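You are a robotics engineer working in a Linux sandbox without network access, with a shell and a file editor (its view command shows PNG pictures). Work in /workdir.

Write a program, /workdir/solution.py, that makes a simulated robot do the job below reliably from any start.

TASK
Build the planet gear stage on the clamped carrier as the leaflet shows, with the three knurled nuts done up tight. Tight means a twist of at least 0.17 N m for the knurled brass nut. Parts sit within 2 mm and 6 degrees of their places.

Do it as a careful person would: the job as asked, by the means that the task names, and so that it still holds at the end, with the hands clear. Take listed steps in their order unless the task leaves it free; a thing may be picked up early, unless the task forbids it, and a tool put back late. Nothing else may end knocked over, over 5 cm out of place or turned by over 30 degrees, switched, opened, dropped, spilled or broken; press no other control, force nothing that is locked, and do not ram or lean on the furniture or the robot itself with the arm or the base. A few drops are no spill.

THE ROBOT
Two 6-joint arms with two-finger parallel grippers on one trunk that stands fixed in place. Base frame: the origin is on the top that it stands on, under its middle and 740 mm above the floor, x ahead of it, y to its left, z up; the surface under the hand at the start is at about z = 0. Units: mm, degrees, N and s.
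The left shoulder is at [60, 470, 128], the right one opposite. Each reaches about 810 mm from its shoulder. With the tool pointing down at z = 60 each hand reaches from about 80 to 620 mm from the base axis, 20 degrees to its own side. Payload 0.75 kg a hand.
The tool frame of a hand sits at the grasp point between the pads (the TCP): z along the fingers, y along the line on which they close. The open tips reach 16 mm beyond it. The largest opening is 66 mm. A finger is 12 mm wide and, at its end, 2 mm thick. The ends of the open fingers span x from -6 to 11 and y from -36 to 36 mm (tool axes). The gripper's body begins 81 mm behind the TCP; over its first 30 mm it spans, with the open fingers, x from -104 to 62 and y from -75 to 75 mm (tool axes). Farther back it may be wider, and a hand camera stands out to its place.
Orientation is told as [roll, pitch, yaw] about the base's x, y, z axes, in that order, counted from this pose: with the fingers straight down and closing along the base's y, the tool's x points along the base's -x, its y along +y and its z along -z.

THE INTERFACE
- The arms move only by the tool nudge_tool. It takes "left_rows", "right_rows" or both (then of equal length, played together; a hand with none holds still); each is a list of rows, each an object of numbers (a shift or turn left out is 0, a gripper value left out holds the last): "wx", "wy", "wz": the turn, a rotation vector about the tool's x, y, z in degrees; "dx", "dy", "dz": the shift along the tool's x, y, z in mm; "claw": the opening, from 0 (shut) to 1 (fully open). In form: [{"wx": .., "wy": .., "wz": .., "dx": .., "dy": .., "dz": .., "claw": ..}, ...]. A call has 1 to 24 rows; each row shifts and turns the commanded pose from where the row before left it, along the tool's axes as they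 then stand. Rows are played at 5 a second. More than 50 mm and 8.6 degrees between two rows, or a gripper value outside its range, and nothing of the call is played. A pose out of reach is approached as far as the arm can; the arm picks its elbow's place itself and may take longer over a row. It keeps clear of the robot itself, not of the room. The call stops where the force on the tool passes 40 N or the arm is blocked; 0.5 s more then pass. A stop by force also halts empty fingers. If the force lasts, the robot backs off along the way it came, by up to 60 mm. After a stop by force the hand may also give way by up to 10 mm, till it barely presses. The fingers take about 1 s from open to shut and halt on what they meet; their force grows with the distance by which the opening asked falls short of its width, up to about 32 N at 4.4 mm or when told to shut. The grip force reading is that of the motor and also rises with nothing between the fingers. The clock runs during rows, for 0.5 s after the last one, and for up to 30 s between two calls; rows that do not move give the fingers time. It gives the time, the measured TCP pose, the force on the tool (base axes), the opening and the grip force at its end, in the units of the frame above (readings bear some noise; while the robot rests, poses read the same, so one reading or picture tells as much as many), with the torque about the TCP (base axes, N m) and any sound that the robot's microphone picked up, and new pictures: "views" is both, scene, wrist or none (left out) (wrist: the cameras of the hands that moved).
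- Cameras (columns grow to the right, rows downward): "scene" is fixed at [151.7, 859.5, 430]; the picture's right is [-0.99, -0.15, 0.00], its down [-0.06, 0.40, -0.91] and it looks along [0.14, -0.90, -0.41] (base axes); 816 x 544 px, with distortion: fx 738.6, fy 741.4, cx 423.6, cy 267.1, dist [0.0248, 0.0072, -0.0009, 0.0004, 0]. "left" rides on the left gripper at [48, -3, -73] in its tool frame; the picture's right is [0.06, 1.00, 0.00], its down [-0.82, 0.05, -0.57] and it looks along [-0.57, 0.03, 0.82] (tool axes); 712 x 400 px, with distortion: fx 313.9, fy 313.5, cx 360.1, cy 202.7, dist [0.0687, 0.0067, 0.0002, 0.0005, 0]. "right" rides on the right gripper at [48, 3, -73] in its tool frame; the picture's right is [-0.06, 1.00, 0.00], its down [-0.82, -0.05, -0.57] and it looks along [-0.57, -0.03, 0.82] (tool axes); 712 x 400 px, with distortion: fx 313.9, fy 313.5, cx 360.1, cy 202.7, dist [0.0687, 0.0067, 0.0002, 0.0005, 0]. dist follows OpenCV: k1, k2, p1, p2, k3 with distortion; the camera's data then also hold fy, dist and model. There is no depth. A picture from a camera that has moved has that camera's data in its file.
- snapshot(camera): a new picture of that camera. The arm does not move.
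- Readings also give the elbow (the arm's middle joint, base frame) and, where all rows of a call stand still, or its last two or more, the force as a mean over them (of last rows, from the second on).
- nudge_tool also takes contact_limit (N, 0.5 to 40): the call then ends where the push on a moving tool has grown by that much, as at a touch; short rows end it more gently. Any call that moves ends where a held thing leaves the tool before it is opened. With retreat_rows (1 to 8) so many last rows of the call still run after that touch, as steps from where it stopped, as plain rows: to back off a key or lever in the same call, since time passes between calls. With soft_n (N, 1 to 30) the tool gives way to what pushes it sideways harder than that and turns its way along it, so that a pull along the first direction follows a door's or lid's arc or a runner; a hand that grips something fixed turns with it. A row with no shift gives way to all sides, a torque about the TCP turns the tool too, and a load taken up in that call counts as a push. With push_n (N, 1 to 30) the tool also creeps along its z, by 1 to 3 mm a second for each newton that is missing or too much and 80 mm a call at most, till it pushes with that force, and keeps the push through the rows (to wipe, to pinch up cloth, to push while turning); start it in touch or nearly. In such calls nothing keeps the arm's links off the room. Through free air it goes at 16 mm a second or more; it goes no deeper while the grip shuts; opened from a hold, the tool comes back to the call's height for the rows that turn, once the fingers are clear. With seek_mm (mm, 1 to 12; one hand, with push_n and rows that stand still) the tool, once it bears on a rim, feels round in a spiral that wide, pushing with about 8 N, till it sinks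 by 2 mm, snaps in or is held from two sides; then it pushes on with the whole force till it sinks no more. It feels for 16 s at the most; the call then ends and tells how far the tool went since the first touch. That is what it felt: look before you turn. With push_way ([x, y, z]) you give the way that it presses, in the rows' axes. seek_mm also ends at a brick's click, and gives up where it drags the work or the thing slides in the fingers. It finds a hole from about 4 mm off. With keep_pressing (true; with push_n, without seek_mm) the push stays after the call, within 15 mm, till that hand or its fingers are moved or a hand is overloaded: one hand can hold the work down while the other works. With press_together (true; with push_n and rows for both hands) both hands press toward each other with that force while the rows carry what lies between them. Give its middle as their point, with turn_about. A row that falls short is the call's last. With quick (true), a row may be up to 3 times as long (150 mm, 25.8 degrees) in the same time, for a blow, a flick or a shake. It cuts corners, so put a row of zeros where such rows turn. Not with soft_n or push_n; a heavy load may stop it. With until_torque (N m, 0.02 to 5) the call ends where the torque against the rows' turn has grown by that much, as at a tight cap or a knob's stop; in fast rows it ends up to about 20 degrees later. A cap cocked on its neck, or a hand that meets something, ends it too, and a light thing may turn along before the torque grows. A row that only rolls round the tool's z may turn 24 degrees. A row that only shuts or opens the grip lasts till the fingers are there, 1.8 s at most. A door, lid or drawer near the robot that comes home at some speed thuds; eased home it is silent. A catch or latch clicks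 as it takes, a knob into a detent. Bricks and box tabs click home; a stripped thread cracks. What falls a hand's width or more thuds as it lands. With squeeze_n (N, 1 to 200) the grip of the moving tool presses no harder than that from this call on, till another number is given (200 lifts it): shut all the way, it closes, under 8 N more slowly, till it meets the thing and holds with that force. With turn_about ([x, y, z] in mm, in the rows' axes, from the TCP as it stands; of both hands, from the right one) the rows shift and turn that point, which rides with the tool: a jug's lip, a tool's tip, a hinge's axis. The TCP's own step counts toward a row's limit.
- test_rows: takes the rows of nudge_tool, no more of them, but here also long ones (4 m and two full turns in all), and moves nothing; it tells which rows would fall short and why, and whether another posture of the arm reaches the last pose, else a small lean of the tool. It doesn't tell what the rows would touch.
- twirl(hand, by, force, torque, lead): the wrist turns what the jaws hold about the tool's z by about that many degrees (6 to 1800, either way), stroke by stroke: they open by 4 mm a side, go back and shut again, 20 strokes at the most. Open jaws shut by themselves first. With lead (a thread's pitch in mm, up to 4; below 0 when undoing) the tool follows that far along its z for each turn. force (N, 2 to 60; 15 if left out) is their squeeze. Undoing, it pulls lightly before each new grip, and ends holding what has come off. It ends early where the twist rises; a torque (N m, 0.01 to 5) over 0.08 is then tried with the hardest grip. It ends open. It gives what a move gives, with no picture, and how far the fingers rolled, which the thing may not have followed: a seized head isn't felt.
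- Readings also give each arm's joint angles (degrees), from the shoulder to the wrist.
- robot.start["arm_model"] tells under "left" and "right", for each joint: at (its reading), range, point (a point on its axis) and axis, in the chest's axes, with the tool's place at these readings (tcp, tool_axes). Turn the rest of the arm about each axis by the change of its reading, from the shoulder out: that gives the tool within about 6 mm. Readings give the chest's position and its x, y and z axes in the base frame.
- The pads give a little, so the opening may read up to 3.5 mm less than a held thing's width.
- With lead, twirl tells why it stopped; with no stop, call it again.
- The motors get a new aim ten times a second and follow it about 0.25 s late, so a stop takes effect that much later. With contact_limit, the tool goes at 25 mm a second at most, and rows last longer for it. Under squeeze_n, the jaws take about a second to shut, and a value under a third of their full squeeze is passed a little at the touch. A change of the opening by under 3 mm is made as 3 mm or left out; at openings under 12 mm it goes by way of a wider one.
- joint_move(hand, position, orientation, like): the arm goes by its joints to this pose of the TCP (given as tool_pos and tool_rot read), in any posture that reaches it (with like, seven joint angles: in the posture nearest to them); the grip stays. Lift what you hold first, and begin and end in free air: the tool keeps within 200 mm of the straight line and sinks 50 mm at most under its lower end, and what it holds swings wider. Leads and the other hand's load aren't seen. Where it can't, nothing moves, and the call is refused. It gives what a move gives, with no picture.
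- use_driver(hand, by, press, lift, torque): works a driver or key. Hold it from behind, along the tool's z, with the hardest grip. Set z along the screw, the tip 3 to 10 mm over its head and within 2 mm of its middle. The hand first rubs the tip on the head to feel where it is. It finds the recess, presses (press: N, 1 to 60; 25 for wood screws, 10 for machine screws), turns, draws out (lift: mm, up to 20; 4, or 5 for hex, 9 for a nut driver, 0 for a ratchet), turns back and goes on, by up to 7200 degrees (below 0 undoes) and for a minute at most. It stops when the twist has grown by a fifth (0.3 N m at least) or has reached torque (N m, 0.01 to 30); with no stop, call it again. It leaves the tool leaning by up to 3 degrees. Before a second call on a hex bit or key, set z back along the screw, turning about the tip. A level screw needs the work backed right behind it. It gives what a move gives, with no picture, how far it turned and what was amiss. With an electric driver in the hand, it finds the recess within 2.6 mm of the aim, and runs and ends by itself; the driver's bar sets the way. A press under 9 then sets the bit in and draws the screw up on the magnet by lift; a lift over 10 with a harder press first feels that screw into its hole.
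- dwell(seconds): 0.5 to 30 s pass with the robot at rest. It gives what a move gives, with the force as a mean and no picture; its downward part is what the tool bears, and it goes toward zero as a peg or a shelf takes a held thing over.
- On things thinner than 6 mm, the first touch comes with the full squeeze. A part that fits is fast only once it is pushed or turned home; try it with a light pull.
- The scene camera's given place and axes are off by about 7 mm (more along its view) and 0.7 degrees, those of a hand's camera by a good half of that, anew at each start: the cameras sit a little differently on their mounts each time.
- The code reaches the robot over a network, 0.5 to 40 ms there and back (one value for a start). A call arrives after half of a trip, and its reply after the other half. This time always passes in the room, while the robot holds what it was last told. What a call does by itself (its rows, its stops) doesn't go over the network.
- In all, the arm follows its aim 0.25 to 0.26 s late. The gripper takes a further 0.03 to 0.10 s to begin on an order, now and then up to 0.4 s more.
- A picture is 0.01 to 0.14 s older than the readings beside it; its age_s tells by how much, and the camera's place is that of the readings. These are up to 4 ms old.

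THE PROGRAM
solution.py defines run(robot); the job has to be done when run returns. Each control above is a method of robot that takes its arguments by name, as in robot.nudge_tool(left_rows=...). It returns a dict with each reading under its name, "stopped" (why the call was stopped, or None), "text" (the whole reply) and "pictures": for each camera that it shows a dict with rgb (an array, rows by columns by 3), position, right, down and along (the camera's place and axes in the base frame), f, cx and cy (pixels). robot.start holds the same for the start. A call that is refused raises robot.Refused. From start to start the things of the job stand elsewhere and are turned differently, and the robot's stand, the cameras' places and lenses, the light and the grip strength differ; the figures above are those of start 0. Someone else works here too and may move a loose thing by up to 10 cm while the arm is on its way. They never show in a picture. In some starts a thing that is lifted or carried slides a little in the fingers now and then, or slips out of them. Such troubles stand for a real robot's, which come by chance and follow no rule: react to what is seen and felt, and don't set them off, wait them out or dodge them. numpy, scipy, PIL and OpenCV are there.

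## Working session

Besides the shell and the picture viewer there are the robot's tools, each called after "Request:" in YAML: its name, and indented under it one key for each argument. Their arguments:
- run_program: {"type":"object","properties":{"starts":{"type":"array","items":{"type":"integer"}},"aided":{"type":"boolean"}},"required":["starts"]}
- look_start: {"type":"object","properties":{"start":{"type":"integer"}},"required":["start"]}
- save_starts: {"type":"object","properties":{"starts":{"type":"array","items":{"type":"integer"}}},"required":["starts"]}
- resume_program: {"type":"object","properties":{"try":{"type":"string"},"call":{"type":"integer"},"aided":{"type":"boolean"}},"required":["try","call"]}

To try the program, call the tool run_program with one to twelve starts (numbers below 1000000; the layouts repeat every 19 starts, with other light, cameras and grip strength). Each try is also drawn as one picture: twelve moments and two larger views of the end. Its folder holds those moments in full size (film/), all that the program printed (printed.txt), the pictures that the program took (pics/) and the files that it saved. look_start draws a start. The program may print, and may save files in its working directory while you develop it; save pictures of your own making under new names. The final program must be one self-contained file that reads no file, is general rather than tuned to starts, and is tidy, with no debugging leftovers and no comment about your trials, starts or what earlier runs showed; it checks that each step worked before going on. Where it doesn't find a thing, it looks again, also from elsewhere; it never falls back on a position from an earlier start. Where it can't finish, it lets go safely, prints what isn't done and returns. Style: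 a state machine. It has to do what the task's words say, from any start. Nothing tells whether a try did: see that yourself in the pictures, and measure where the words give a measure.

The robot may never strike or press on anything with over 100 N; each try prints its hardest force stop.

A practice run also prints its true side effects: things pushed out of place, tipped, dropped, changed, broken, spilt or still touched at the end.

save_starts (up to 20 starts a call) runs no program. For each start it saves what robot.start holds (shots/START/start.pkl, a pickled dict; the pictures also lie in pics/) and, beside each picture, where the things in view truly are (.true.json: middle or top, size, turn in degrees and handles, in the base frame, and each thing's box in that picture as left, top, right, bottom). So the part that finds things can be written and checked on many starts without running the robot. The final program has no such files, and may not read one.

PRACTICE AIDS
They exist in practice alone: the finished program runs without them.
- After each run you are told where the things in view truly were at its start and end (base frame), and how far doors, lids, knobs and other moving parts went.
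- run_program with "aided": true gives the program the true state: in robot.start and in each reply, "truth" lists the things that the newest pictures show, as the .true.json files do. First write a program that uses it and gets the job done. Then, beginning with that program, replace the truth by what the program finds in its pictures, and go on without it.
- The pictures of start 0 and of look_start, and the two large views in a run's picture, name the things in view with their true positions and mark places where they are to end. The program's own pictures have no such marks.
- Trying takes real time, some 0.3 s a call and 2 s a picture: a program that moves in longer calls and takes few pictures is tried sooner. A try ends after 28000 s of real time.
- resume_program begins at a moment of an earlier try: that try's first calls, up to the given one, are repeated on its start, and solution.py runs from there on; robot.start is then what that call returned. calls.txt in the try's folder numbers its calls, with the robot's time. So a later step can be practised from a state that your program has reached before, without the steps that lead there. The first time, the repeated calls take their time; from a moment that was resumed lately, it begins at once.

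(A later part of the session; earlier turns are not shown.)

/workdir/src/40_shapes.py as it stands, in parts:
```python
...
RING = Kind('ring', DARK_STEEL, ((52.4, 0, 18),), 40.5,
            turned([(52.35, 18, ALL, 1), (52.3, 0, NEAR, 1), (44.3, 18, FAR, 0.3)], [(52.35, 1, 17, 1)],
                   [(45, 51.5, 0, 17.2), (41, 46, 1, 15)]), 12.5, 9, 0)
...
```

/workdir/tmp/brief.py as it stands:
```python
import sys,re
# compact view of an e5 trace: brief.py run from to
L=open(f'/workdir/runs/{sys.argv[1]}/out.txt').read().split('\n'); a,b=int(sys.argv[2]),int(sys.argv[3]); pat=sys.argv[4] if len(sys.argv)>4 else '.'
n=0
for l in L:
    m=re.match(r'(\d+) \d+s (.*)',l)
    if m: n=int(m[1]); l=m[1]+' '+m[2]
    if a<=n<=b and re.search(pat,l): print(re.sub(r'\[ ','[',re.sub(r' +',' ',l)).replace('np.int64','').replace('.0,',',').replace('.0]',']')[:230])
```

```bash
cd /workdir && python tmp/brief.py 033_start168 207 290 | cut -c1-260 | head -90; cat src/70_plan.py
```

```text
207 see car 0.27 n693 [0.2 -0.1 -0. -0. ] 
207 placed 0.54 n343 [0.5 -0.2 -0.7 0.4 -0.1 -0.3] TRUE [385. 25.] [44, 61] t0 y-90.0
207 placed 0.53 n362 [0.5 -0.3 -0.5 0.3 -0.1 -0.4] TRUE [385. 25.] [44, 61] t0 y-90.0
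207 STATE CHOOSE 12
207 PLAN bearing right cost 2.5 at [590. -268.3] tilt 0 score 1.59 lean 8 span 26 
207 STATE APPROACH 12
208 see part 0.85 n112 [1.2 0.2 -0.3 0. ] TRUE [602. -268.] [0, 8] t0 y32.0
209 see part 0.73 n222 [-0.1 -1.1 0.2 0. ] TRUE [602. -268.] [0, 8] t0 y32.0
209 STATE GRASP 12
210 dip r [-0.5 -0.4 1.3] F [2.1 2.1 2.8]
210 see part 0.63 n249 [0.2 -0. -0. 0. ] TRUE [602. -268.] [0, 8] t0 y32.0
211 grip 0 -> 24.7
212 held 0.51/0.52 n209 [-0.4 -0.2 0.1 -0.1 -0.7 0.1] h 37.6 sw 1
212 STATE CARRY 12
213 see car 0.47 n474 [0. -0.2 -0. 0. ] 
213 held 0.55/0.57 n210 [-0.3 0. 0.5 -0. -0.4 -0. ] h 34.7 sw 1
214 see car 0.48 n492 [0. -0.1 -0.1 -0. ] 
214 held 0.62/0.63 n209 [-0.2 -0. 0.2 -0. -0.8 0. ] h 16.2 sw 2
214 STATE INSERT 12
215 dip r [1.3 -0.1 1.1] h 8.1 off 1.3 tilt 0.3 F [2.5 2.8 3.9]
215 see car 0.50 n483 [-0.1 -0.1 -0.1 0. ] 
215 held 0.56/0.57 n209 [-0.2 0. 0.3 -0. -0.6 0. ] h 8.0 sw 3
216 dip [-0.1 0.1 2.3] h -2.7 off 0.1 tilt 0.0 F [1. -0.4 2.7]
216 held 0.55/0.55 n212 [-0. 0. 0.2 0. 0.3 -0. ] h -2.9 sw 2
216 STATE LOWER 12
217 dip [-0.7 0.5 0.5] h -9.4 off 0.8 tilt 0.4 F [3. 5.2 3.6]
218 dip [-0.4 0.8 -1.7] h -11.1 off 0.9 tilt 0.1 F [7.8 14. 7.6]
218 held 0.54/0.54 n210 [-0.1 0. 0.1 -0.1 -0.4 0. ] h -11.1 sw 3
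219 grip 32 -> 31.7
219 STATE CHECK 12
220 see car 0.47 n597 [-0.3 -0.2 -0. -0. ] 
220 placed 0.66 n149 [0.2 0.6 3.2 0.1 0.8 0. ] TRUE [385. 25.] [58, 68] t3 y94.0
220 placed 0.66 n151 [0. 0.3 3.9 -0.2 1.1 0. ] TRUE [385. 25.] [58, 68] t3 y94.0
220 STATE PRESS 12
222 dip r [0.3 -0.1 3.8] F [0.5 1.2 3.6]
223 dip [0.4 0.1 -0.4] F [7.5 11.4 10.3]
224 dip [2.4 2.3 9.9] F [2.3 3.3 14.8]
225 dip [0.6 -1.8 -4.8] F [-9.3 -15.2 -2.4]
225 STATE CHECK 12
226 see car 0.49 n584 [-0.2 -0.1 -0.1 -0. ] 
226 placed 0.77 n137 [-0. 0.3 -0.8 -0.4 -0. -0. ] TRUE [385. 25.] [54, 62] t0 y96.0
226 placed 0.64 n149 [-0.3 0.1 0.4 -0. 0.2 -0. ] TRUE [385. 25.] [54, 62] t0 y96.0
226 STATE CENTRE 13
227 see car 0.50 n855 [-0.2 0. -0. -0. ] 
227 RING [-1.2 2. ] 0.65 n238 [-1.2 2. ] PUSH
227 STATE PUSH 13
231 see car 0.43 n601 [-0.1 -0.1 0.1 0. ] 
232 dip r [1. 0.2 3.3] F [0.7 -1.3 3.8]
233 dip r [-0.2 -0.6 0.2] F [0.5 -0.7 2.1]
234 see car 0.40 n304 [0.2 -0. -0.1 0. ] 
234 PUSHING to 30.00 give 1.00 radius 70.7 z 51.3 lean 0 from [-0.5 0.9]
235 grip 30 -> 28.4
236 grip 14 -> 13.7
237 STATE CENTRE 13
240 see car 0.47 n856 [0. -0.1 0.2 0. ] 
240 RING [-1.2 1.8] 0.63 n239 [-1.2 2. ] PUSH
240 STATE PUSH 13
243 see car 0.43 n594 [-0.1 -0.1 0.1 0. ] 
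244 dip r [1.8 0.8 0.8] F [2.1 -1.8 4. ]
245 dip r [-0.4 0.6 0.8] F [1.6 -1.9 4.5]
246 see car 0.40 n307 [0. 0.1 -0. 0. ] 
246 PUSHING to 36.75 give 2.50 radius 71.8 z 51.8 lean 0 from [-0.5 0.9]
247 grip 37 -> 34.4
248 grip 14 -> 14.4
249 STATE CENTRE 13
251 see car 0.47 n858 [0.1 -0.1 0.1 0. ] 
251 RING [-1.2 2. ] 0.63 n240 [-1.2 2. ] PUSH
251 STATE PUSH 13
254 see car 0.42 n596 [-0. -0.1 0.1 0. ] 
255 dip r [0.9 -0. 1.2] F [1.9 -2.2 3.2]
256 see car 0.42 n322 [-0.1 0.1 0. 0. ] 
256 PUSHING to 36.25 give 3.00 radius 70.6 z 52.2 lean 0 from [-0.5 0.9]
257 grip 36 -> 34.0
258 grip 14 -> 14.0
259 STATE CENTRE 13
261 see car 0.45 n856 [0.1 -0.2 0.1 0. ] 
261 RING [-1.1 1.9] 0.64 n240 [-1.2 2. ] PUSH
261 STATE PUSH 13
264 see car 0.40 n595 [-0.1 -0. 0.1 0. ] 
265 dip r [1.5 -0.5 -0.8] F [1.2 -0.9 4.1]
266 dip r [-1. -0.3 0.1] F [0.1 0.2 3.2]
267 see car 0.44 n299 [-0.1 0. -0.1 0. ] 
267 PUSHING to 37.00 give 3.00 radius 71.2 z 51.2 lean 0 from [-0.5 0.9]
268 grip 37 -> 34.9
269 grip 14 -> 14.0
270 STATE CENTRE 13
273 see car 0.45 n853 [0.1 -0.2 0.1 0. ] 
273 RING [-1.1 1.9] 0.64 n239 [-1.2 2.2] PUSH
273 STATE PUSH 13
276 see car 0.40 n579 [-0. -0.1 0.1 0. ] 
# ---------------------------------------------------------------- choosing how to hold and move a part

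CLEAR = 100.0           # height at which a hand and its load travel
RING_WALL = 46.6        # the radius at which the ring is taken
BESIDE_RING = 71.0      # and that at which the half-shut hand stands clear of it
ASKEW = 8.5             # by how much the line on which the fingers close may leave the level in a nut's stroke
HOVER = pose(None, [0, 0, -110])    # from where the hand makes sure of a part, counted from where it takes it
GAZE = unit(np.array([-0.45, 0, 1]))    # a line of sight of the hand's camera that passes between the fingers
LOW_FINGER = finger_points(0)[:, 2] > TIP - 20
LEANS = np.arange(-60, 45, 4)       # about the line on which the fingers close; below 0 the camera's side is low


def grasp(kind, tilt, twist, lean, aside=0.0):
    """The tool's pose in the frame of a part that rests with this tilt, as it takes it.

    A lying part is taken by its sides near its top end or, with the tool twisted by a right angle, by its ends.
    """
    rest = kind.rest(tilt)
    if tilt % 180:
        point = apply(rest, [0, aside, kind.height / 2 if twist % 180 else kind.height - kind.hold / 2])
        point[2] = max(point[2] - 7, 1.0)
    elif tilt:
        point = UP * max(kind.height - max(kind.profile)[1] - kind.hold, 4)
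    else:
        point = np.array([0, RING_WALL * (kind is RING), kind.height - kind.hold])
    turn = rot([0, 0, twist]) @ TOOL_DOWN @ rot([0, lean, 0])
    lowest = 0.0 if kind is NUT and not lean else 3 - 4.5 * np.clip(lean / 30, -1, 1)
    return inverse(rest) @ pose(turn, point - turn @ [lowest, 0, TIP])


def grasps(kind, tilt):
    twists = range(0, 120, 20) if kind.period else (0, 180) if tilt or kind is RING else (0,)
    holds = [grasp(kind, tilt, twist, lean) for twist in twists for lean in LEANS]
    if tilt % 180:
        holds += [grasp(kind, tilt, twist, lean, aside) for twist in (-90, 90) for lean in (-24, -12, 0, 12, 24) for aside in (-3.5, 3.5)]
    return np.array(holds)


def headings(period, first=0.0):
    return first + np.arange(0, 360, period or 10)


def poses(part, turns):
    return np.array([replace(part, heading=heading).frame for heading in turns])


def roll_allowed(lean):
    """How far a leaning tool may roll each way before its pads sit too askew on an upright nut."""
    return np.degrees(np.arcsin(np.sin(np.radians(ASKEW)) / np.sin(np.radians(lean)))) if lean > ASKEW else 360.0


def opening_to_ring(tool, give):
    """The opening at which the back of a finger bears on the centred ring, for a tool beside it in the carrier's frame."""
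    ring, openings = Shape(tubes=[(0, 0, 0, RING.radius, DISC, DISC + RING.height)]), np.arange(18, 46, 0.25)
    gaps = [ring.gap(apply(tool, finger_points(opening, np.arange(0, 20, 0.5)))).min() for opening in openings]
    return openings[np.argmax(np.less(gaps, -give))]


@dataclass
class Move:
    """A way to take a part and to bring it to its slot, or else to another resting place."""

    cost: float
    arm: Arm = None
    part: Part = None
    hold: np.ndarray = None     # the tool's pose in the part's frame
    turn: float = 0.0           # the part's turn on the carrier
    rest: Part = None
    span: float = 0.0           # of a stroke, for a nut


class Planner:
    """Weighs the ways in which the arms can hold things; a cost of 1 is a slight drawback."""

    EASE = np.array([6.0, 10, 25, 60, 20, 110])         # each joint is at ease this far from its limits
    WEIGHTS = np.array([1.0, 1, 2, 1, 1, 0.8])
    DETOUR = 3.0                                        # the cost of setting a part down and taking it anew

    def __init__(self, arms, table):
        self.arms, self.table = arms, table
        self.shunned = []       # the arms and poses with which something has failed

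    def strain(self, arm, tools, lift):
        """How awkward each pose is for an arm that must come down to it from lift above; infinite if impossible."""
        margins = np.minimum(arm.margins(tools), arm.margins(shifted(tools, lift * UP)))
        cost = np.clip(1 - margins / self.EASE, 0, 1) @ self.WEIGHTS
        high = np.delete(arm.margins(shifted(tools, CLEAR * UP)), 2, axis=-1)
        for other, tool in self.shunned:
            alike = np.clip(np.einsum('...ij,ij', tools[..., :3, :3], tool[:3, :3]) - 2, 0, 1) ** 5
            cost = cost + 3 * alike * (other is arm) * (np.linalg.norm(tools[..., :3, 3] - tool[:3, 3], axis=-1) < 60)
        return np.where(np.minimum(margins.min(-1), high.min(-1) + 1) > 1.5, cost, np.inf)

    def body_cost(self, tools, relief):
        points = apply_all(shifted(tools, -10 * UP), BODY)
        return np.where(points[..., 2].min(-1) > -7, self.table.crowding(relief, points), np.inf)

    def at_table(self, arm, part, turns, holds, relief):
        """The cost of holding a resting part, for each hold and each heading; a lying one is best seen from above."""
        tools = poses(part, turns) @ holds[:, None]
        cost = self.strain(arm, tools, 40) + np.where(lean_of(tools) < 61, lean_of(tools) / 25, np.inf)
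        cost += 2 * part.lying * ((tools[..., :3, :3] @ GAZE)[..., 2] > -0.6)
        cost[np.delete(arm.margins(tools @ HOVER), 2, axis=-1).min(-1) < 1] = np.inf
        able = np.isfinite(cost)
        fingers = np.array([finger_points(part.opening(hold)) for hold in holds])[np.nonzero(able)[0]]
        fingers = apply_all(shifted(tools[able], 2 * UP), fingers)
        clash = np.clip(3 - self.table.gap(fingers[:, LOW_FINGER], part).min(-1), 0, 5)
        cost[able] += self.body_cost(tools[able], relief) + self.table.crowding(relief, fingers) + 5 * clash
        return cost

    def at_carrier(self, arm, slot, holds, height, relief):
        """The cost of holding a part at a height in its slot, for each hold and each heading."""
        local = np.array([slot.frame(np.eye(4), height, turn) for turn in headings(slot.kind.period)]) @ holds[:, None]
        tools = self.table.calibration.carrier @ local
        lean = lean_of(tools)
        cost = self.strain(arm, tools, slot.clear - height) + np.where(lean < 41, lean / 8 + ((lean - 14).clip(0) / 7) ** 2, np.inf)
        able = np.isfinite(cost)
        if able.any():
            room = self.table.built.gap(apply_all(local[able], finger_points(slot.kind.width + 6))).min(-1)
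            short = min(room.max(), 6) - room
            cost[able] += self.body_cost(tools[able], relief) + short.clip(0) / 2 + 2 * np.minimum(short, 1.5 - room).clip(0)
        return cost

    def fetch(self, slot, parts, active):
        """The best move that brings one of the parts to the slot, or nearer to that."""
        holds, relief = grasps(slot.kind, 0), self.table.relief()
        placing = {arm: self.at_carrier(arm, slot, holds, slot.loose, relief) for arm in self.arms}
        best, picks = Move(np.inf), []
        for part in parts:
            holds, turns, relief = grasps(part.kind, part.tilt), headings(part.period, part.heading), self.table.relief(part)
            for arm in self.arms:
                picking = self.at_table(arm, part, turns, holds, relief) + 0.3 * (arm is not active)
                ways = [Move(costs.min(), arm, replace(part, heading=turns[costs.argmin()]), hold)
                        for costs, hold in zip(picking, holds)]
                picks.append([way for way in ways if np.isfinite(way.cost)])
                for way, costs in zip(ways, placing[arm] if not part.tilt else ()):
                    if way.cost + costs.min() < best.cost:
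                        best = replace(way, cost=way.cost + costs.min(), turn=headings(part.period)[costs.argmin()])
        onward = {arm: cost.min() + self.DETOUR for arm, cost in placing.items()}
        for ways in picks:
            if ways and min(onward.values()) + min(way.cost for way in ways) < best.cost:
                best = min(best, self.shift(ways, onward), key=lambda move: move.cost)
        return best

    def shift(self, ways, onward):
        """The best move to a free spot of the table for a part that one arm holds in one of these ways.

        onward is what it then costs each arm to bring the part from there to its slot.
        """
        arm, part, kind = ways[0].arm, ways[0].part, ways[0].part.kind
        holds, relief = np.array([way.hold for way in ways]), self.table.relief(part)
        spots = self.table.cells[::4, ::4][self.table.widened(relief, kind.radius + 40)[::4, ::4] < 5]
        over = np.array([pose(TOOL_DOWN, [*spot, 30]) for spot in spots]).reshape(-1, 4, 4)
        ease = {other: self.strain(other, over, 60) for other in self.arms}
        later = np.min([onward[other] + ease[other] for other in self.arms], 0) + np.linalg.norm(spots - part.place, axis=1) / 400
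        lying = [tilt for tilt in kind.tilts if tilt % 180]
        askew = 0.4 * np.degrees(np.arctan2(kind.profile[0][0], kind.height / 2))
        best, tried = Move(np.inf), []
        for index in np.argsort(later + ease[arm]):
            if len(tried) == 8:
                break
            if any(norm(spots[index] - spot) < 60 for spot in tried):
                continue
            tried.append(spots[index])
            for tilt in lying if part.tilt == 180 else (0, askew, *lying) if part.tilt else (0,):
                rest, turns = Part(kind, tilt, spots[index]), headings(0)
                cost = self.at_table(arm, rest, turns, holds, relief) + later[index] + 0.5 * (tilt == askew)
                cost += np.array([way.cost for way in ways])[:, None]
                if tilt in lying:
                    cost += 4 * self.DETOUR + self.at_table(arm, rest, turns, grasp(kind, tilt, 180, -44)[None], relief)
                way, turn = np.unravel_index(cost.argmin(), cost.shape)
                if cost.min() < best.cost:
                    best = replace(ways[way], cost=cost.min(), rest=replace(rest, heading=turns[turn]))
        return best

    def strokes(self, slot, active):
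        """The best way to turn a nut on its stud by rolling the wrist; its hold is that at a stroke's start."""
        best, turns = Move(np.inf), headings(0)
        holds = np.array([pose(TOOL_DOWN @ rot([0, lean, 0]), UP * (NUT.height - NUT.hold / 2))
                          @ pose(None, [-1, 0, NUT.hold / 2 - TIP]) for lean in LEANS])
        places = np.array([slot.frame(self.table.calibration.carrier, slot.seat, turn) for turn in turns])
        for arm in self.arms:
            for hold, lean, costs in zip(holds, abs(LEANS), self.at_carrier(arm, slot, holds, slot.seat, self.table.relief())):
                angles = arm.chain.solve(places @ hold) - arm.error
                back, on = (np.clip(arm.chain.room_to_roll(angles, way) - 4, 1, roll_allowed(lean)) for way in (-1, 1))
                costs = costs + 300 / (back + on) + 0.5 * (arm is not active)
                at = costs.argmin()
                if costs[at] < best.cost:
                    best = Move(costs[at], arm, None, hold @ upright(0, 0, 0, -back[at]), turns[at], span=back[at] + on[at])
        return best

    def push(self, astray, active):
        """The best way to hold the hand beside the ring, on the side to which this has strayed."""
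        slot = next(slot for slot in leaflet() if slot.kind is RING)
        holds = np.array([grasp(RING, 0, twist, lean) for twist in (0, 180) for lean in LEANS])
        holds, turns = shifted(holds, (0, BESIDE_RING - RING_WALL, 2)), headings(0)
        amiss = wrap(yaw_of(self.table.calibration.carrier) + turns + 90 - bearing_of(astray))
        moves = []
        for arm in self.arms:
            costs = self.at_carrier(arm, slot, holds, slot.seat, self.table.relief()) + (amiss / 14) ** 2 + 0.5 * (arm is not active)
            hold, turn = np.unravel_index(costs.argmin(), costs.shape)
            moves.append(Move(costs.min(), arm, hold=slot.frame(np.eye(4), slot.seat, turns[turn]) @ holds[hold]))
        return min(moves, key=lambda move: move.cost)

    def overlook(self, place, ways, arms):
        """The arm and the pose from which a camera looks at a place from near, about along one of these ways, if any can."""
        turns = np.array([rot([0, 0, heading]) @ TOOL_DOWN @ rot([0, lean, 0])
                          for heading in range(0, 360, 15) for lean in range(-40, 31, 10)])
        amiss, options = np.degrees(np.arccos((turns @ GAZE @ unit(np.array(ways)).T).max(-1))), []
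        for rank, arm in enumerate(arms):
            tools = np.array([pose(turn, place - turn @ (arm.mount[:3, 3] + 200 * GAZE)) for turn in turns])
            costs = self.strain(arm, tools, 0) / 2 + self.body_cost(tools, self.table.relief()) + amiss / 10
            options.append((costs.min() + 0.7 * rank, arm, tools[costs.argmin()]))
        cost, arm, tool = min(options, key=lambda option: option[0])
        return (arm, tool) if np.isfinite(cost) else (None, None)

    def inward(self, arm, target, points):
        """How far the arm should draw in on its way to a pose, for the sake of these points of the hand."""
        def cost(inward):
            tools = np.array(arm.path(arm.angles, arm.joints_for(target), inward, np.linspace(0, 1, 16)))
            past = np.clip(-arm.chain.margins(arm.chain.solve(tools)).min(), 0, 10)
            return self.table.crowding(relief, apply_all(tools, points)).sum() + 3 * past + inward / 100

        relief = self.table.relief()
        return min((0, 70, 150), key=cost)
```

```bash
cd /workdir && cat src/40_shapes.py; ls runs/033_start168/ov | head -100
```

```text
# ---------------------------------------------------------------- the carrier and the parts

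DISC = 24.0                                   # height of the carrier's disc over the table
PIN_ANGLES, PIN_CIRCLE = (0, 120, 240), 27.0
STUD_ANGLES, STUD_CIRCLE = (60, 180, 300), 28.95
PITCH = 1.0                                   # of the studs' thread
RUN_DOWN = 6 * 360                            # degrees that a nut turns from the thread's start to its seat
ALL, NEAR, FAR = Shape.ALL, Shape.NEAR, Shape.FAR


def carrier_shape():
    """The carrier, about the point of the table under its middle; x points at a pin's hole."""
    rims = [(0, 0, 57.25, DISC, ALL, 1), (0, 0, 5.28, DISC - 0.6, ALL, 1.5)]
    sides, lines, tubes = [], [], [(0, 0, 0, 56.5, 10, DISC - 1)]
    for pin, stud in zip(PIN_ANGLES, STUD_ANGLES):
        rims.append((*polar(PIN_CIRCLE, pin), 5.25, DISC - 0.6, ALL, 1.5))
        x, y = polar(STUD_CIRCLE, stud)
        rims += [(x, y, 5.85, DISC, NEAR, 0.7), (x, y, 6.0, DISC + 19.5, ALL, 0.5), (x, y, 2.85, DISC + 38.8, FAR, 0.5)]
        sides += [(x, y, 5.85, DISC + 1, DISC + 18, 0.7), (x, y, 3.0, DISC + 21, DISC + 38, 0.7)]
        tubes += [(x, y, 0, 5.8, DISC, DISC + 19.5), (x, y, 0, 2.85, DISC, DISC + 38.8)]
    for a in (-1, 1):
        lines.append(((62.9 * a, -82, 10.2), (62.9 * a, 82, 10.2), (-a, 0, 0), 0.7))
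        tubes += [(0, a * y, 0, 12, 10, 22) for y in (60, 72, 80)]
        for b in (-1, 1):
            lines.append(((14 * b, 90.6 * a, 10.2), (55 * b, 90.6 * a, 10.2), (0, -a, 0), 0.7))
            rims += [(51.7 * a, 79.6 * b, 4.3, 13.6, FAR, 0.7), (51.7 * a, 79.6 * b, 4.3, 10.4, NEAR, 0.7)]
    return Shape(rims, sides, lines, tubes)


CARRIER = carrier_shape()
BASE = np.array([63.0, 91.0])                 # half the size of the carrier's base plate
BASE_TOP = 10.0
STAGE_TOP = DISC + 58                         # nothing on the carrier rises above this


def turned(rims, sides, tubes):
    """A shape made of circles, cylinders and tubes about one axis."""
    return Shape([(0, 0, *rim) for rim in rims], [(0, 0, *side) for side in sides], (),
                 [(0, 0, *tube) for tube in tubes])


def hoop(radius, z):
    return [(*polar(radius, angle), z) for angle in range(0, 360, 15)]


# redness, blueness and brightness of each metal's warmest spots, counted from the table's
STEEL, DARK_STEEL, BRONZE, BRASS = (0.25, 0.09, 0.1), (0.1, 0.13, -0.65), (0.65, -0.68, -0.55), (0.45, -0.5, -0.1)


@dataclass(frozen=True, eq=False)
class Kind:
    name: str
    colour: tuple
    profile: tuple      # radius, lower and upper end of each cylinder of its body
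    bore: float
    shape: Shape        # its edges as seen from above
    width: float        # between the fingers that hold it
    hold: float         # how far below its top the fingertips go
    straddle: float     # the opening at which the fingertips can press on its top
    tilts: tuple = (0,)     # how it can rest on the table
    period: float = 0       # the turn after which it fits again; 0 if any turn will do
    chamfer: float = 0      # at both its ends

    @property
    def height(self):
        return self.profile[-1][2]

    @property
    def radius(self):
        return max(radius for radius, _, _ in self.profile)

    @property
    def area(self):
        """About how much of the table it covers when it has fallen."""
        side = sum(2 * radius * (z1 - z0) for radius, z0, z1 in self.profile)
        return side if self.height > self.radius else np.pi * (self.radius ** 2 - self.bore ** 2)

    @property
    def grey(self):
        return self.colour in (STEEL, DARK_STEEL)

    @property
    def broad(self):
        return self.radius > 30

    @property
    def reversible(self):
        return len(self.profile) == 1

    @cached_property
    def outline(self):
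        """Its plain edges: good from any side or, for a broad part, at any turn."""
        if self.broad:
            return Shape([rim for rim in self.shape.rims if not any(rim[:2])], self.shape.sides, (), self.shape.tubes)
        body = [(radius, max(z0, self.chamfer), min(z1, self.height - self.chamfer)) for radius, z0, z1 in self.profile]
        rims = [(radius, z, ALL, 0.7) for radius, *ends in body for z in ends]
        if self.bore or self.chamfer:
            rims += [(self.bore or body[0][0] - self.chamfer, z, ALL, 1) for z in (0, self.height)]
        return turned(rims, [(radius, z0 + 0.5, z1 - 0.5, 1) for radius, z0, z1 in body if z1 - z0 > 4],
                      [(self.bore and self.bore + 0.3, radius - 0.2, z0 + 0.2, z1 - 0.2) for radius, z0, z1 in body])

    @cached_property
    def hoops(self):
        """Points round both ends of each cylinder."""
        return np.array([hoop(radius, z0) + hoop(radius, z1) for radius, z0, z1 in self.profile])

    def rest(self, tilt):
        """Its pose when it rests with its middle over the origin and its top end tilted towards x."""
        frame = pose(rot([0, tilt, 0])) @ pose(None, [0, 0, -self.height / 2])
        return shifted(frame, -UP * apply(frame, self.hoops)[..., 2].min())


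PIN = Kind('pin', STEEL, ((5, 0, 39),), 0,
           turned([(3.8, 39, ALL, 1), (4.96, 37.7, NEAR, 1), (4.92, 0.5, NEAR, 0.7)], [(4.92, 2, 37, 0.7)],
                  [(0, 3.5, 0, 38.5), (0, 4.7, 2, 37)]), 10, 14, 0, (0, 90), chamfer=1.25)
BUSH = Kind('bush', BRONZE, ((10.9, 0, 2), (7.45, 2, 19)), 5.2,
            turned([(10.8, 1.6, ALL, 1), (7.42, 1.8, NEAR, 0.5), (6.85, 19, ALL, 0.7), (5.17, 18.9, ALL, 1)],
                   [(7.42, 3, 18, 1)], [(5.5, 7.1, 1, 18.3), (5.5, 10.3, 0, 1.2)]), 15, 10, 12, (0, 101, 180))
PLANET = Kind('planet', STEEL, ((16.2, 0, 16),), 8,
              turned([(12.58, 16, ALL, 1), (8.37, 16, NEAR, 1), (7.6, 15, FAR, 1), (7.85, 0, FAR, 0.4)], [],
                     [(8.6, 12, 0, 15.7), (8.6, 15, 1, 13)]), 33, 10, 19, (0, 90))
RING = Kind('ring', DARK_STEEL, ((52.4, 0, 18),), 40.5,
            turned([(52.35, 18, ALL, 1), (52.3, 0, NEAR, 1), (44.3, 18, FAR, 0.3)], [(52.35, 1, 17, 1)],
                   [(45, 51.5, 0, 17.2), (41, 46, 1, 15)]), 12.5, 9, 0)
SUN = Kind('sun', STEEL, ((5, 0, 10), (13, 10, 26.5), (7, 26.5, 38.5), (5, 38.5, 54)), 0,
           turned([(3.75, 54, ALL, 1), (4.96, 52.5, NEAR, 1), (7.0, 38.6, ALL, 1), (9.47, 26.8, ALL, 1),
                   (6.92, 26.8, NEAR, 1)], [(4.96, 40, 52, 0.7), (6.92, 28, 37, 0.7)],
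                  [(0, 3.5, 0, 53.5), (0, 4.7, 0, 52), (0, 6.7, 10, 38), (0, 9.2, 10, 26.3), (0, 12, 11, 24)]),
           10, 12, 0, (0, 90, 107), chamfer=1.25)
PLATE = Kind('plate', STEEL, ((37.8, 0, 8), (16.3, 8, 17)), 7.1,
             turned([(37.65, 8, ALL, 1), (37.8, 0, NEAR, 0.4), (16.4, 17, ALL, 0.7), (13.4, 16, ALL, 0.7),
                     (16.15, 8, NEAR, 0.7), (7.13, 9, ALL, 1)], [(16.15, 9, 16, 0.7)],
                    [(14, 15.7, 7, 16.5), (7.6, 37.2, 0, 7.6)])
             + Shape([(*polar(PIN_CIRCLE, angle), 5.4, 8, ALL, 1.5) for angle in PIN_ANGLES]
                     + [(*polar(STUD_CIRCLE, angle), 3.6, 8, ALL, 1.5) for angle in STUD_ANGLES]), 32.5, 7, 27, period=120)
BEARING = Kind('bearing', STEEL, ((13, 0, 8),), 5.2,
               turned([(12.93, 8, ALL, 1), (10.63, 8, ALL, 1), (7.58, 8, ALL, 1), (5.22, 8, ALL, 1)],
                      [(12.95, 0.5, 7, 0.4)], [(5.5, 12.6, 0, 7.7)]), 26, 5, 17, (0, 90))
NUT = Kind('nut', BRASS, ((6.4, 0, 10.8), (11.8, 10.8, 22)), 3.8,
           turned([(11.65, 22, ALL, 1), (3.39, 22, ALL, 1.5), (12.0, 10.8, NEAR, 0.7), (6.9, 0, NEAR, 0.7)],
                  [(12.0, 11.5, 21, 0.7), (6.9, 0.5, 10, 0.7)], [(3.6, 11.4, 11, 21.7), (3.6, 6.6, 0, 11)]),
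           24, 9, 12, (0, 90, 65, 180))
KINDS = (PIN, BUSH, PLANET, RING, SUN, PLATE, BEARING, NUT)


@dataclass(frozen=True, eq=False)
class Slot:
    """A part's place on the carrier; heights are those of the part's foot over the table."""

    kind: Kind
    place: tuple
    seat: float
    entry: float        # where it first meets a close fit
    loose: float        # where the fingers let go of it

    @property
    def clear(self):
        """Where it hangs over all that is on the carrier."""
        return max(self.entry + 16, DISC + 48)

    def frame(self, carrier, height, turn=0.0):
        return carrier @ upright(*self.place, height, turn)


def leaflet():
    """The slots in the order of the leaflet's steps."""
    pins = [tuple(polar(PIN_CIRCLE, angle)) for angle in PIN_ANGLES]
    studs = [tuple(polar(STUD_CIRCLE, angle)) for angle in STUD_ANGLES]
    steps = [(PIN, pins, -12, 0, -10), (BUSH, pins, 0, 27.5, 3), (PLANET, pins, 2, 19, 5), (RING, [(0, 0)], 0, 18, 9),
             (SUN, [(0, 0)], -10, 7, -8), (PLATE, [(0, 0)], 20, 39, 22), (BEARING, [(0, 0)], 29.5, 44, 34.5),
             (NUT, studs, 28, 39, 35)]
    return [Slot(kind, place, *(DISC + height for height in heights))
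            for kind, places, *heights in steps for place in places]


0030_part.jpg
0031_part.jpg
0032_part.jpg
0034_held.jpg
0035_held.jpg
0036_held.jpg
0037_held.jpg
0038_held.jpg
0040_held.jpg
0042_placed.jpg
0043_part.jpg
0044_part.jpg
0045_part.jpg
0047_held.jpg
0048_held.jpg
0049_held.jpg
0050_held.jpg
0051_held.jpg
0053_held.jpg
0055_placed.jpg
0057_part.jpg
0058_part.jpg
0059_part.jpg
0061_held.jpg
0062_held.jpg
0063_held.jpg
0064_held.jpg
0065_held.jpg
0067_held.jpg
0069_placed.jpg
0070_part.jpg
0071_part.jpg
0072_part.jpg
0076_held.jpg
0077_held.jpg
0078_held.jpg
0079_held.jpg
0080_held.jpg
0082_held.jpg
0084_placed.jpg
0085_part.jpg
0086_part.jpg
0087_part.jpg
0089_held.jpg
0090_held.jpg
0091_held.jpg
0092_held.jpg
0093_held.jpg
0097_held.jpg
0099_placed.jpg
0101_part.jpg
0102_part.jpg
0103_part.jpg
0105_held.jpg
0106_held.jpg
0107_held.jpg
0108_held.jpg
0109_held.jpg
0113_held.jpg
0115_placed.jpg
0116_part.jpg
0117_part.jpg
0118_part.jpg
0120_held.jpg
0121_held.jpg
0122_held.jpg
0123_held.jpg
0124_held.jpg
0126_held.jpg
0128_placed.jpg
0129_part.jpg
0130_part.jpg
0131_part.jpg
0134_held.jpg
0135_held.jpg
0136_held.jpg
0137_held.jpg
0138_held.jpg
0140_held.jpg
0142_placed.jpg
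0144_part.jpg
0145_part.jpg
0146_part.jpg
0149_held.jpg
0150_held.jpg
0151_held.jpg
0152_held.jpg
0153_held.jpg
0155_held.jpg
0157_placed.jpg
0160_part.jpg
0161_part.jpg
0162_part.jpg
0164_held.jpg
0166_held.jpg
0167_held.jpg
0168_held.jpg
0169_held.jpg
0170_held.jpg
0171_held.jpg
```

```bash
cd /workdir && ls runs/033_start168/ov | tail -n +100 | head -70 | tr '\n' ' '; ls runs/033_start168 | head -60 | tr '\n' ' '; cat dev/hooks.py; cat dev/pushes.py; cat dev/sunturn.py
```

```text
0171_held.jpg 0173_held.jpg 0175_placed.jpg 0178_part.jpg 0179_part.jpg 0180_part.jpg 0182_held.jpg 0183_held.jpg 0184_held.jpg 0185_held.jpg 0186_held.jpg 0189_held.jpg 0191_placed.jpg 0193_part.jpg 0194_part.jpg 0195_part.jpg 0198_held.jpg 0199_held.jpg 0200_held.jpg 0201_held.jpg 0202_held.jpg 0203_held.jpg 0205_held.jpg 0207_car.jpg 0207_placed.jpg 0208_part.jpg 0209_part.jpg 0210_part.jpg 0212_held.jpg 0213_held.jpg 0214_held.jpg 0215_held.jpg 0216_held.jpg 0218_held.jpg 0220_placed.jpg 0226_placed.jpg 0227_ring.jpg 0234_car.jpg 0240_ring.jpg 0246_car.jpg 0251_ring.jpg 0261_ring.jpg 0264_car.jpg 0273_ring.jpg 0282_ring.jpg 0285_part.jpg 0286_part.jpg 0287_part.jpg 0290_held.jpg 0292_held.jpg 0298_part.jpg 0299_part.jpg 0300_part.jpg 0303_held.jpg 0304_held.jpg 0305_held.jpg 0306_held.jpg 0309_held.jpg 0315_placed.jpg 0320_car.jpg 0320_placed.jpg 0325_placed.jpg 0330_placed.jpg 0335_placed.jpg 0340_placed.jpg 0345_car.jpg 0345_placed.jpg 0366_placed.jpg 0376_car.jpg 0376_placed.jpg calls.txt ck_105.pkl ck_114.pkl ck_115.pkl ck_120.pkl ck_127.pkl ck_128.pkl ck_134.pkl ck_141.pkl ck_142.pkl ck_149.pkl ck_156.pkl ck_157.pkl ck_164.pkl ck_174.pkl ck_175.pkl ck_182.pkl ck_190.pkl ck_191.pkl ck_198.pkl ck_206.pkl ck_207.pkl ck_212.pkl ck_219.pkl ck_225.pkl ck_282.pkl ck_29.pkl ck_290.pkl ck_295.pkl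 ck_303.pkl ck_312.pkl ck_34.pkl ck_41.pkl ck_42.pkl ck_435.pkl ck_436.pkl ck_443.pkl ck_450.pkl ck_47.pkl ck_54.pkl ck_55.pkl ck_579.pkl ck_580.pkl ck_587.pkl ck_593.pkl ck_594.pkl ck_596.pkl ck_597.pkl ck_61.pkl ck_68.pkl ck_69.pkl ck_757.pkl ck_758.pkl ck_76.pkl ck_83.pkl ck_84.pkl ck_89.pkl ck_98.pkl ck_99.pkl film import functools,traceback
def wrap_method(cls,name,after):
    f=getattr(cls,name)
    @functools.wraps(f)
    def g(s,*a,**k):
        o=f(s,*a,**k); after(s,o,*a,**k); return o
    setattr(cls,name,g)
def tru(job,near):
    t=truth(job.slot.kind.name,near,25) if job.todo else None
    return '' if t is None else 'TRUE %s %s t%s y%s'%(np.array(t[0][:2]),t[1],t[2],t[3])
JOB=[None]
def _sight(a,fit,view,shape,frame,on_carrier,scatter,least,cover=()):
    trace('  see','car' if on_carrier else 'part','%.2f n%d'%(fit.score,fit.count),step_between(frame,fit.pose)[[0,1,2,5]],'' if on_carrier else tru(JOB[0],fit.pose[:3,3]))
    if not on_carrier or fit.score<.4: shot('car' if on_carrier else 'part',view,[(shape,fit.pose,cover)])
wrap_method(Arm,'sight',_sight)
def _dip(a,o,target,rise=0,circle=0,twist=0,**k):
    j=JOB[0]; x=''
    if j.held is not None and not j.move.rest: x='h %.1f off %.1f tilt %.1f'%(j.height-j.slot.entry,j.offset,tilt_of(a.tool@j.held))
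    trace('  dip','r'*bool(rise)+'c'*bool(circle)+'t'*bool(twist),step_between(target,a.tool)[:3],x,'F',a.force)
wrap_method(Arm,'dip',_dip)
wrap_method(Arm,'grip',lambda a,o,opening,**k: trace('  grip %.0f -> %.1f'%(opening,a.opening)))
wrap_method(Arm,'roll',lambda a,o,angle,*r,**k: trace('  roll %.0f'%angle,'twist %.2f'%a.twist,'open %.1f'%a.opening,'z %.1f'%a.tool[2,3],'F',a.force) if abs(angle)>12 else None)
wrap_method(Job,'judge',lambda j,o,tw: trace('  judge',(tw*100).round().astype(int),len(j.stalls),'moved',(j.arm.tool[:3,3]-j.stroke_start()[:3,3])) if len(tw)>1 else None)
def _nudge(a,whole,rows,*r,**k):
    if not whole: o=Rec.now.log[-1][2]; trace('  STOP',str(o['stopped'])[:110],[x[:150] for x in o if 'reach' in x])
    if rows==[{}]*3: trace('    twist %.2f'%a.twist,'open %.1f'%a.opening)
wrap_method(Arm,'nudge',_nudge)
_find=View.find; FITS=[]
def _f2(s,*a,**k): o=_find(s,*a,**k); FITS.append((a[0],o)); del FITS[:-9]; return o
View.find=_f2
_held=Job.see_held
def _h2(j,view):
    before=j.held; FITS.clear(); ok=_held(j,view); trace('  held %.2f/%.2f n%d'%(FITS[0][1].score,max([f[1].score for f in FITS[1:]]+[0]),FITS[-1][1].count),step_between(before,j.held),'h %.1f sw %.0f'%(j.height-j.slot.entry,j.swung)); shot('held',view,[(j.move.part.shape,j.arm.tool@j.held@pose(None,UP*j.slot.kind.height/2))]); return ok
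Job.see_held=_h2
def _placed(j,fit,view,height,leeway):
    trace('  placed %.2f n%d'%(fit.score,fit.count),step_between(j.slot_pose(j.slot.seat),fit.pose),tru(j,fit.pose[:3,3])); shot('placed',view,[(j.slot.kind.shape,fit.pose,[(j.table.built,j.carrier)])])
wrap_method(Job,'see_placed',_placed)
def _take(t,found,view):
    if t.stray:
        trace('  leads',[(round(float(p.score),2),p.place.round().tolist(),float(p.level)) for p in t.leads])
    a=JOB[0].arm; os.makedirs('vw',exist_ok=True); pickle.dump(dict(camera=view.camera,tool=a.tool,opening=a.opening,truth=Rec.now.last.get('truth'),png=cv2.imencode('.png',view.rgb.astype(np.uint8))[1],pic={k:x for k,x in a.picture.items() if k!='rgb'},carrier=t.calibration.carrier),open('vw/%04d.pkl'%Rec.now.n,'wb')) if t.stray else None
wrap_method(Table,'take_in',_take)
wrap_method(Job,'setback',lambda j,o,state,trouble: trace('SETBACK',j.setbacks,trouble,'at',j.arm.tool[:3,3]))
def _fetch(p,m,slot,parts,active):
    if m.arm: trace('PLAN',slot.kind.name,m.arm.hand,'cost %.1f'%m.cost,'at',m.part.place,'tilt',m.part.tilt,'score %.2f'%m.part.score,'lean %.0f'%lean_of(m.part.frame@m.hold),'span %.0f'%m.part.span(m.hold),'-> %s tilt %.0f lean %.0f'%(m.rest.place,m.rest.tilt,lean_of(m.rest.frame@m.hold)) if m.rest else '')
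    else: trace('NOPLAN',slot.kind.name,[(q.place,q.tilt,q.score) for q in parts])
wrap_method(Planner,'fetch',_fetch)
wrap_method(Planner,'strokes',lambda p,m,*a: trace('STROKES',m.arm and m.arm.hand,m.cost,m.span,m.arm and lean_of(m.hold)))
_step=Job.step
def _s2(j):
    if j.state in (State.CHOOSE,State.INSPECT,State.CARRY,State.REACH_NUT,State.LOST,State.SET_DOWN,State.CHECK): dump(j,'ck_%d.pkl'%Rec.now.n); Rec.now.save()
    trace('STATE',j.state.name,16-len(j.todo)); _step(j)
Job.step=_s2
def run(robot):
    r=Rec(robot)
    try:
        if 'arm_model' not in robot.start or robot.start['t']>0:
            name,n=open('/workdir/dev/resume.txt').read().split(); job=undump(f'/workdir/runs/{name}/ck_{n}.pkl'); r.n=int(n)
            for a in job.arms: a.read(robot.start)
        else: job=Job(r)
        JOB[0]=job; globals().get('prepare',lambda job:None)(job); job.run(); trace('END',len(job.todo),job.trouble)
    except Exception:
        trace(traceback.format_exc()); print('CRASH')
    finally:
        r.save(); print(round(time.time()-r.t0),round(r.t))
def _toppled():
    k=JOB[0].slot.kind.name; return [(x['centre'],x['tilt'],x['yaw']) for x in Rec.now.last.get('truth',[]) if NAMES.get(x['name'])==k and (x['tilt']>3 or k not in 'pin bush planet nut')]
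wrap_method(Table,'take_in',lambda t,found,view: trace('  truly',_toppled()) if t.stray else None)
def _keep(view):
    a=JOB[0].arm; os.makedirs('vw',exist_ok=True); pickle.dump(dict(camera=view.camera,tool=a.tool,opening=a.opening,truth=Rec.now.last.get('truth'),png=cv2.imencode('.png',view.rgb.astype(np.uint8))[1],pic={k:x for k,x in a.picture.items() if k!='rgb'},carrier=JOB[0].carrier,held=JOB[0].held,part=(lambda p:p and (p.kind.name,p.tilt,p.place,p.heading,p.level))(getattr(JOB[0].move,'part',None))),open('vw/%04d.pkl'%Rec.now.n,'wb'))
wrap_method(Job,'look_at',lambda j,view,*a:view and _keep(view))
_ex=examine
def examine(views,part):
    p=_ex(views,part); shot('exa',views[0],[(p.shape,p.middle)]); os.rename('ov/%04d_exa.jpg'%Rec.now.n,'ov/%04d_top.jpg'%Rec.now.n); shot('side',views[1],[(p.shape,p.middle)]); trace('  EXAMINED',p.kind.name,p.tilt,'heading %.0f'%wrap(p.heading),p.middle[:3,3],'level %.1f score %.2f'%(p.level,p.score),'truly',_toppled()); return p
_exb=examine_broad
def examine_broad(views,part):
    p=_exb(views,part); shot('exa',views[0],[(p.shape,p.middle)]); os.rename('ov/%04d_exa.jpg'%Rec.now.n,'ov/%04d_top.jpg'%Rec.now.n); shot('side',views[1],[(p.shape,p.middle)]); trace('  EXAMINED',p.kind.name,'cant',np.array(p.cant),'heading %.0f'%wrap(p.heading),p.middle[:3,3],'level %.1f score %.2f'%(p.level,p.score),'truly',_toppled()); return p
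def _sp(j,o,view):
    p=j.move.part
    if p.tilt or p.perched: _keep(view); trace('  lying',o,'%.2f'%p.score,p.middle[:3,3],'%.0f'%wrap(p.heading),_toppled()); shot('lying',view,[(p.shape,p.middle)])
wrap_method(Job,'see_part',_sp)
wrap_method(Job,'see_held',lambda j,o,view:(_keep(view),trace('    held tilt %.0f'%tilt_of(j.arm.tool@j.held),apply(j.arm.tool@j.held,UP*j.slot.kind.height/2),'truly',[x for x in _toppled() if x[0][2]>30])) if j.move.part.tilt else None)
wrap_method(Job,'set_down',lambda j,o:trace('  SET',j.move.rest.tilt,j.move.rest.place))

def _ring(j,o):
    T=Rec.now.last.get('truth') or []; r=[t['centre'][:2] for t in T if t['name']=='toothed ring gear']; p=[t['centre'][:2] for t in T if t['name'] in('planet pin','sun gear shaft','carrier top plate','sun shaft bearing') and t['centre'][2]>28]
    f=FITS[-1][1]; trace('  RING',f.pose[:2,3]-j.carrier[:2,3],'%.2f n%d'%(f.score,f.count),np.subtract(r[0],np.mean(p,0)) if r and p else '',o.name); shot('ring',j.arm.view(),[(RING.shape,f.pose,[])])
_otr=opening_to_ring
def opening_to_ring(tool,give):
    o=_otr(tool,give); trace('  PUSHING to',o,'give',give,'radius %.1f z %.1f lean %.0f'%(norm(tool[:2,3]),tool[2,3],lean_of(tool)),'from',unit((JOB[0].carrier[:3,:3]@tool[:3,3])[:2])); return o
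wrap_method(Job,'centre',_ring)
EXTRA=[2,4,6,8,5,5,5,5,5,5]
_o2=opening_to_ring
def opening_to_ring(tool):
    e=EXTRA.pop(0); trace('  EXTRA',e); return _o2(tool)+e
_cen=Job.centre
def _c3(j):
    j.pushes=0; o=_cen(j)
    if not EXTRA: return State.END
    f=FITS[-1][1]; j.move=j.planner.push(f.pose[:2,3]-j.carrier[:2,3],j.arm); return State.PUSH
Job.centre=_c3
_lower=Job.lower
def ring_off(j):
    v=j.arm.view(); j.see_carrier(v); fr=j.carrier@upright(0,0,DISC)
    cover=[(Shape(tubes=[t for t in j.table.built.tubes if t[3]<42 or t[3]>55]),j.carrier)]
    f=v.find(RING.shape,fr,np.diag(np.square([2,2,.05,.05,.05,1])),cover); T=Rec.now.last['truth']
    trace('RING',step_between(fr,f.pose)[:2],f.score,f.count,[(t['centre'][:2],t['yaw']) for t in T if t['name'] in('toothed ring gear','sun gear shaft','planet gear')])
def lower(j):
    lg=Job.let_go; Job.let_go=lambda j,o:None
    _lower(j); Job.let_go=lg
    arm=j.arm; h=j.height
    arm.dip(j.aim(h),look=True); ring_off(j)
    for tw in (14,25,25,40):
        arm.dip(j.aim(h),twist=tw,about=j.slot_pose(h)[:3,3],look=True); ring_off(j)
    j.let_go(16); arm.rise(40,look=True); ring_off(j)
    return State.END
Job.lower=lower
```

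```bash
cd /workdir && grep -h " RING " runs/0*/out.txt | wc -l; for r in runs/02[5-9]* runs/03*; do if [ -f $r/out.txt ]; then n=$(grep -c " RING " $r/out.txt); if [ $n -gt 0 ]; then echo "== $r"; grep -E " RING | PUSHING " $r/out.txt | cut -c1-150; fi; fi; done
```

```text
93
== runs/025_start143
575 1821s   RING [-0.7  1. ] 0.76 n229 [-1.2  1.2] PUSH
580 1833s   PUSHING to 26.75 radius 71.1 z 50.2 lean 0 from [-0.6  0.8]
585 1842s   RING [-0.7  0.8] 0.71 n233 [-1.2  1.2] CHOOSE
== runs/026_start143
575 1821s   RING [-0.7  1. ] 0.71 n235 [-1.2  1.2] PUSH
579 1830s   PUSHING to 26.50 radius 71.0 z 50.3 lean 0 from [-0.6  0.8]
584 1840s   RING [-0.6  0.3] 0.71 n236 [-1.2  1.2] CHOOSE
588 1849s   PUSHING to 28.00 radius 71.0 z 51.5 lean 0 from [-0.8  0.5]
593 1857s   RING [-0.5  0.4] 0.73 n231 [-1.2  1.2] CHOOSE
597 1866s   PUSHING to 27.25 radius 71.1 z 50.9 lean 0 from [-0.8  0.5]
602 1875s   RING [-0.5  0.4] 0.72 n238 [-1.2  0.2] CHOOSE
606 1883s   PUSHING to 30.00 radius 71.8 z 52.1 lean 0 from [-0.8  0.5]
611 1892s   RING [-0.5  0.4] 0.69 n238 [-1.2  0.2] CHOOSE
615 1901s   PUSHING to 28.50 radius 71.1 z 52.0 lean 0 from [-0.7  0.7]
620 1911s   RING [-0.5  0.2] 0.73 n231 [-1.2  0.2] CHOOSE
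624 1919s   PUSHING to 25.25 radius 69.8 z 51.1 lean 0 from [-0.9  0.4]
629 1927s   RING [-0.4  0.3] 0.70 n238 [-1.2  0.2] CHOOSE
633 1936s   PUSHING to 27.50 radius 70.8 z 51.8 lean 0 from [-0.8  0.5]
638 1945s   RING [-0.5  0.2] 0.72 n230 [-1.2  0.2] CHOOSE
642 1953s   PUSHING to 29.50 radius 71.5 z 52.2 lean 0 from [-0.9  0.4]
647 1962s   RING [-0.4  0.3] 0.70 n238 [-1.2  0.2] CHOOSE
651 1971s   PUSHING to 26.25 radius 70.4 z 51.2 lean 0 from [-0.8  0.5]
656 1980s   RING [-0.4  0.2] 0.69 n238 [-1.2  0.2] CHOOSE
660 1988s   PUSHING to 28.75 radius 71.3 z 51.9 lean 0 from [-0.8  0.5]
665 1998s   RING [-0.4  0.2] 0.69 n237 [-1.2  0.2] CHOOSE
== runs/027_start145
279 767s   RING [-0.2 -0. ] 0.55 n228 [0.  0.3] CHOOSE
== runs/031_start147
309 856s   RING [-1.2 -1.4] 0.64 n223 [-1.2 -2.2] PUSH
313 865s   PUSHING to 33.00 radius 71.7 z 52.4 lean 0 from [-0.6 -0.8]
318 875s   RING [-1.1 -0.9] 0.56 n216 [-1.2 -1.2] PUSH
323 886s   PUSHING to 30.00 radius 70.5 z 51.7 lean 0 from [-0.7 -0.7]
328 895s   RING [-1.2 -0.6] 0.50 n224 [-1.2 -1.2] PUSH
332 903s   PUSHING to 31.75 radius 71.4 z 51.7 lean 0 from [-0.8 -0.5]
337 912s   RING [-1.1 -0.4] 0.50 n223 [-1.2 -1.2] PUSH
341 920s   PUSHING to 30.25 radius 70.8 z 51.3 lean 0 from [-0.9 -0.4]
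346 928s   RING [-1.  -0.5] 0.50 n217 [-1.2 -1.2] CHOOSE
== runs/032_start162
254 682s   RING [ 0.2 -0.3] 0.71 n240 [0.2 0.3] CHOOSE
== runs/032_start164
261 699s   RING [0.9 0.3] 0.65 n237 [0.8 1. ] CHOOSE
== runs/032_start165
274 736s   RING [-1.1 -0.7] 0.69 n238 [-1.  -1.2] PUSH
279 746s   PUSHING to 31.00 give 1.00 radius 71.0 z 51.6 lean 0 from [-0.9 -0.5]
284 754s   RING [-0.8 -0.3] 0.72 n238 [-1.2 -0.2] CHOOSE
== runs/032_start167
248 665s   RING [-0.9 -0.7] 0.66 n222 [-1.2 -0.8] PUSH
255 682s   PUSHING to 32.50 give 1.00 radius 71.0 z 53.1 lean 0 from [-0.8 -0.6]
261 695s   RING [-0.7  0.7] 0.68 n221 [-1.2 -0.2] CHOOSE
== runs/033_start152
245 650s   RING [0.8 0.5] 0.61 n241 [1.2 0.5] CHOOSE
== runs/033_start168
227 609s   RING [-1.2  2. ] 0.65 n238 [-1.2  2. ] PUSH
234 627s   PUSHING to 30.00 give 1.00 radius 70.7 z 51.3 lean 0 from [-0.5  0.9]
240 640s   RING [-1.2  1.8] 0.63 n239 [-1.2  2. ] PUSH
246 655s   PUSHING to 36.75 give 2.50 radius 71.8 z 51.8 lean 0 from [-0.5  0.9]
251 667s   RING [-1.2  2. ] 0.63 n240 [-1.2  2. ] PUSH
256 679s   PUSHING to 36.25 give 3.00 radius 70.6 z 52.2 lean 0 from [-0.5  0.9]
261 691s   RING [-1.1  1.9] 0.64 n240 [-1.2  2. ] PUSH
267 706s   PUSHING to 37.00 give 3.00 radius 71.2 z 51.2 lean 0 from [-0.5  0.9]
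273 718s   RING [-1.1  1.9] 0.64 n239 [-1.2  2.2] PUSH
278 731s   PUSHING to 37.50 give 3.00 radius 71.7 z 50.7 lean 0 from [-0.5  0.9]
281 735s   RING [-0.1  0. ] 0.45 n289 [-1.2  2. ] CHOOSE
== runs/033_start169
238 643s   RING [-0.8  0.6] 0.60 n243 [0.2 0.5] CHOOSE
== runs/033_start170
294 761s   RING [0.1 0.1] 0.60 n240 [ 0.2 -0.5] CHOOSE
```

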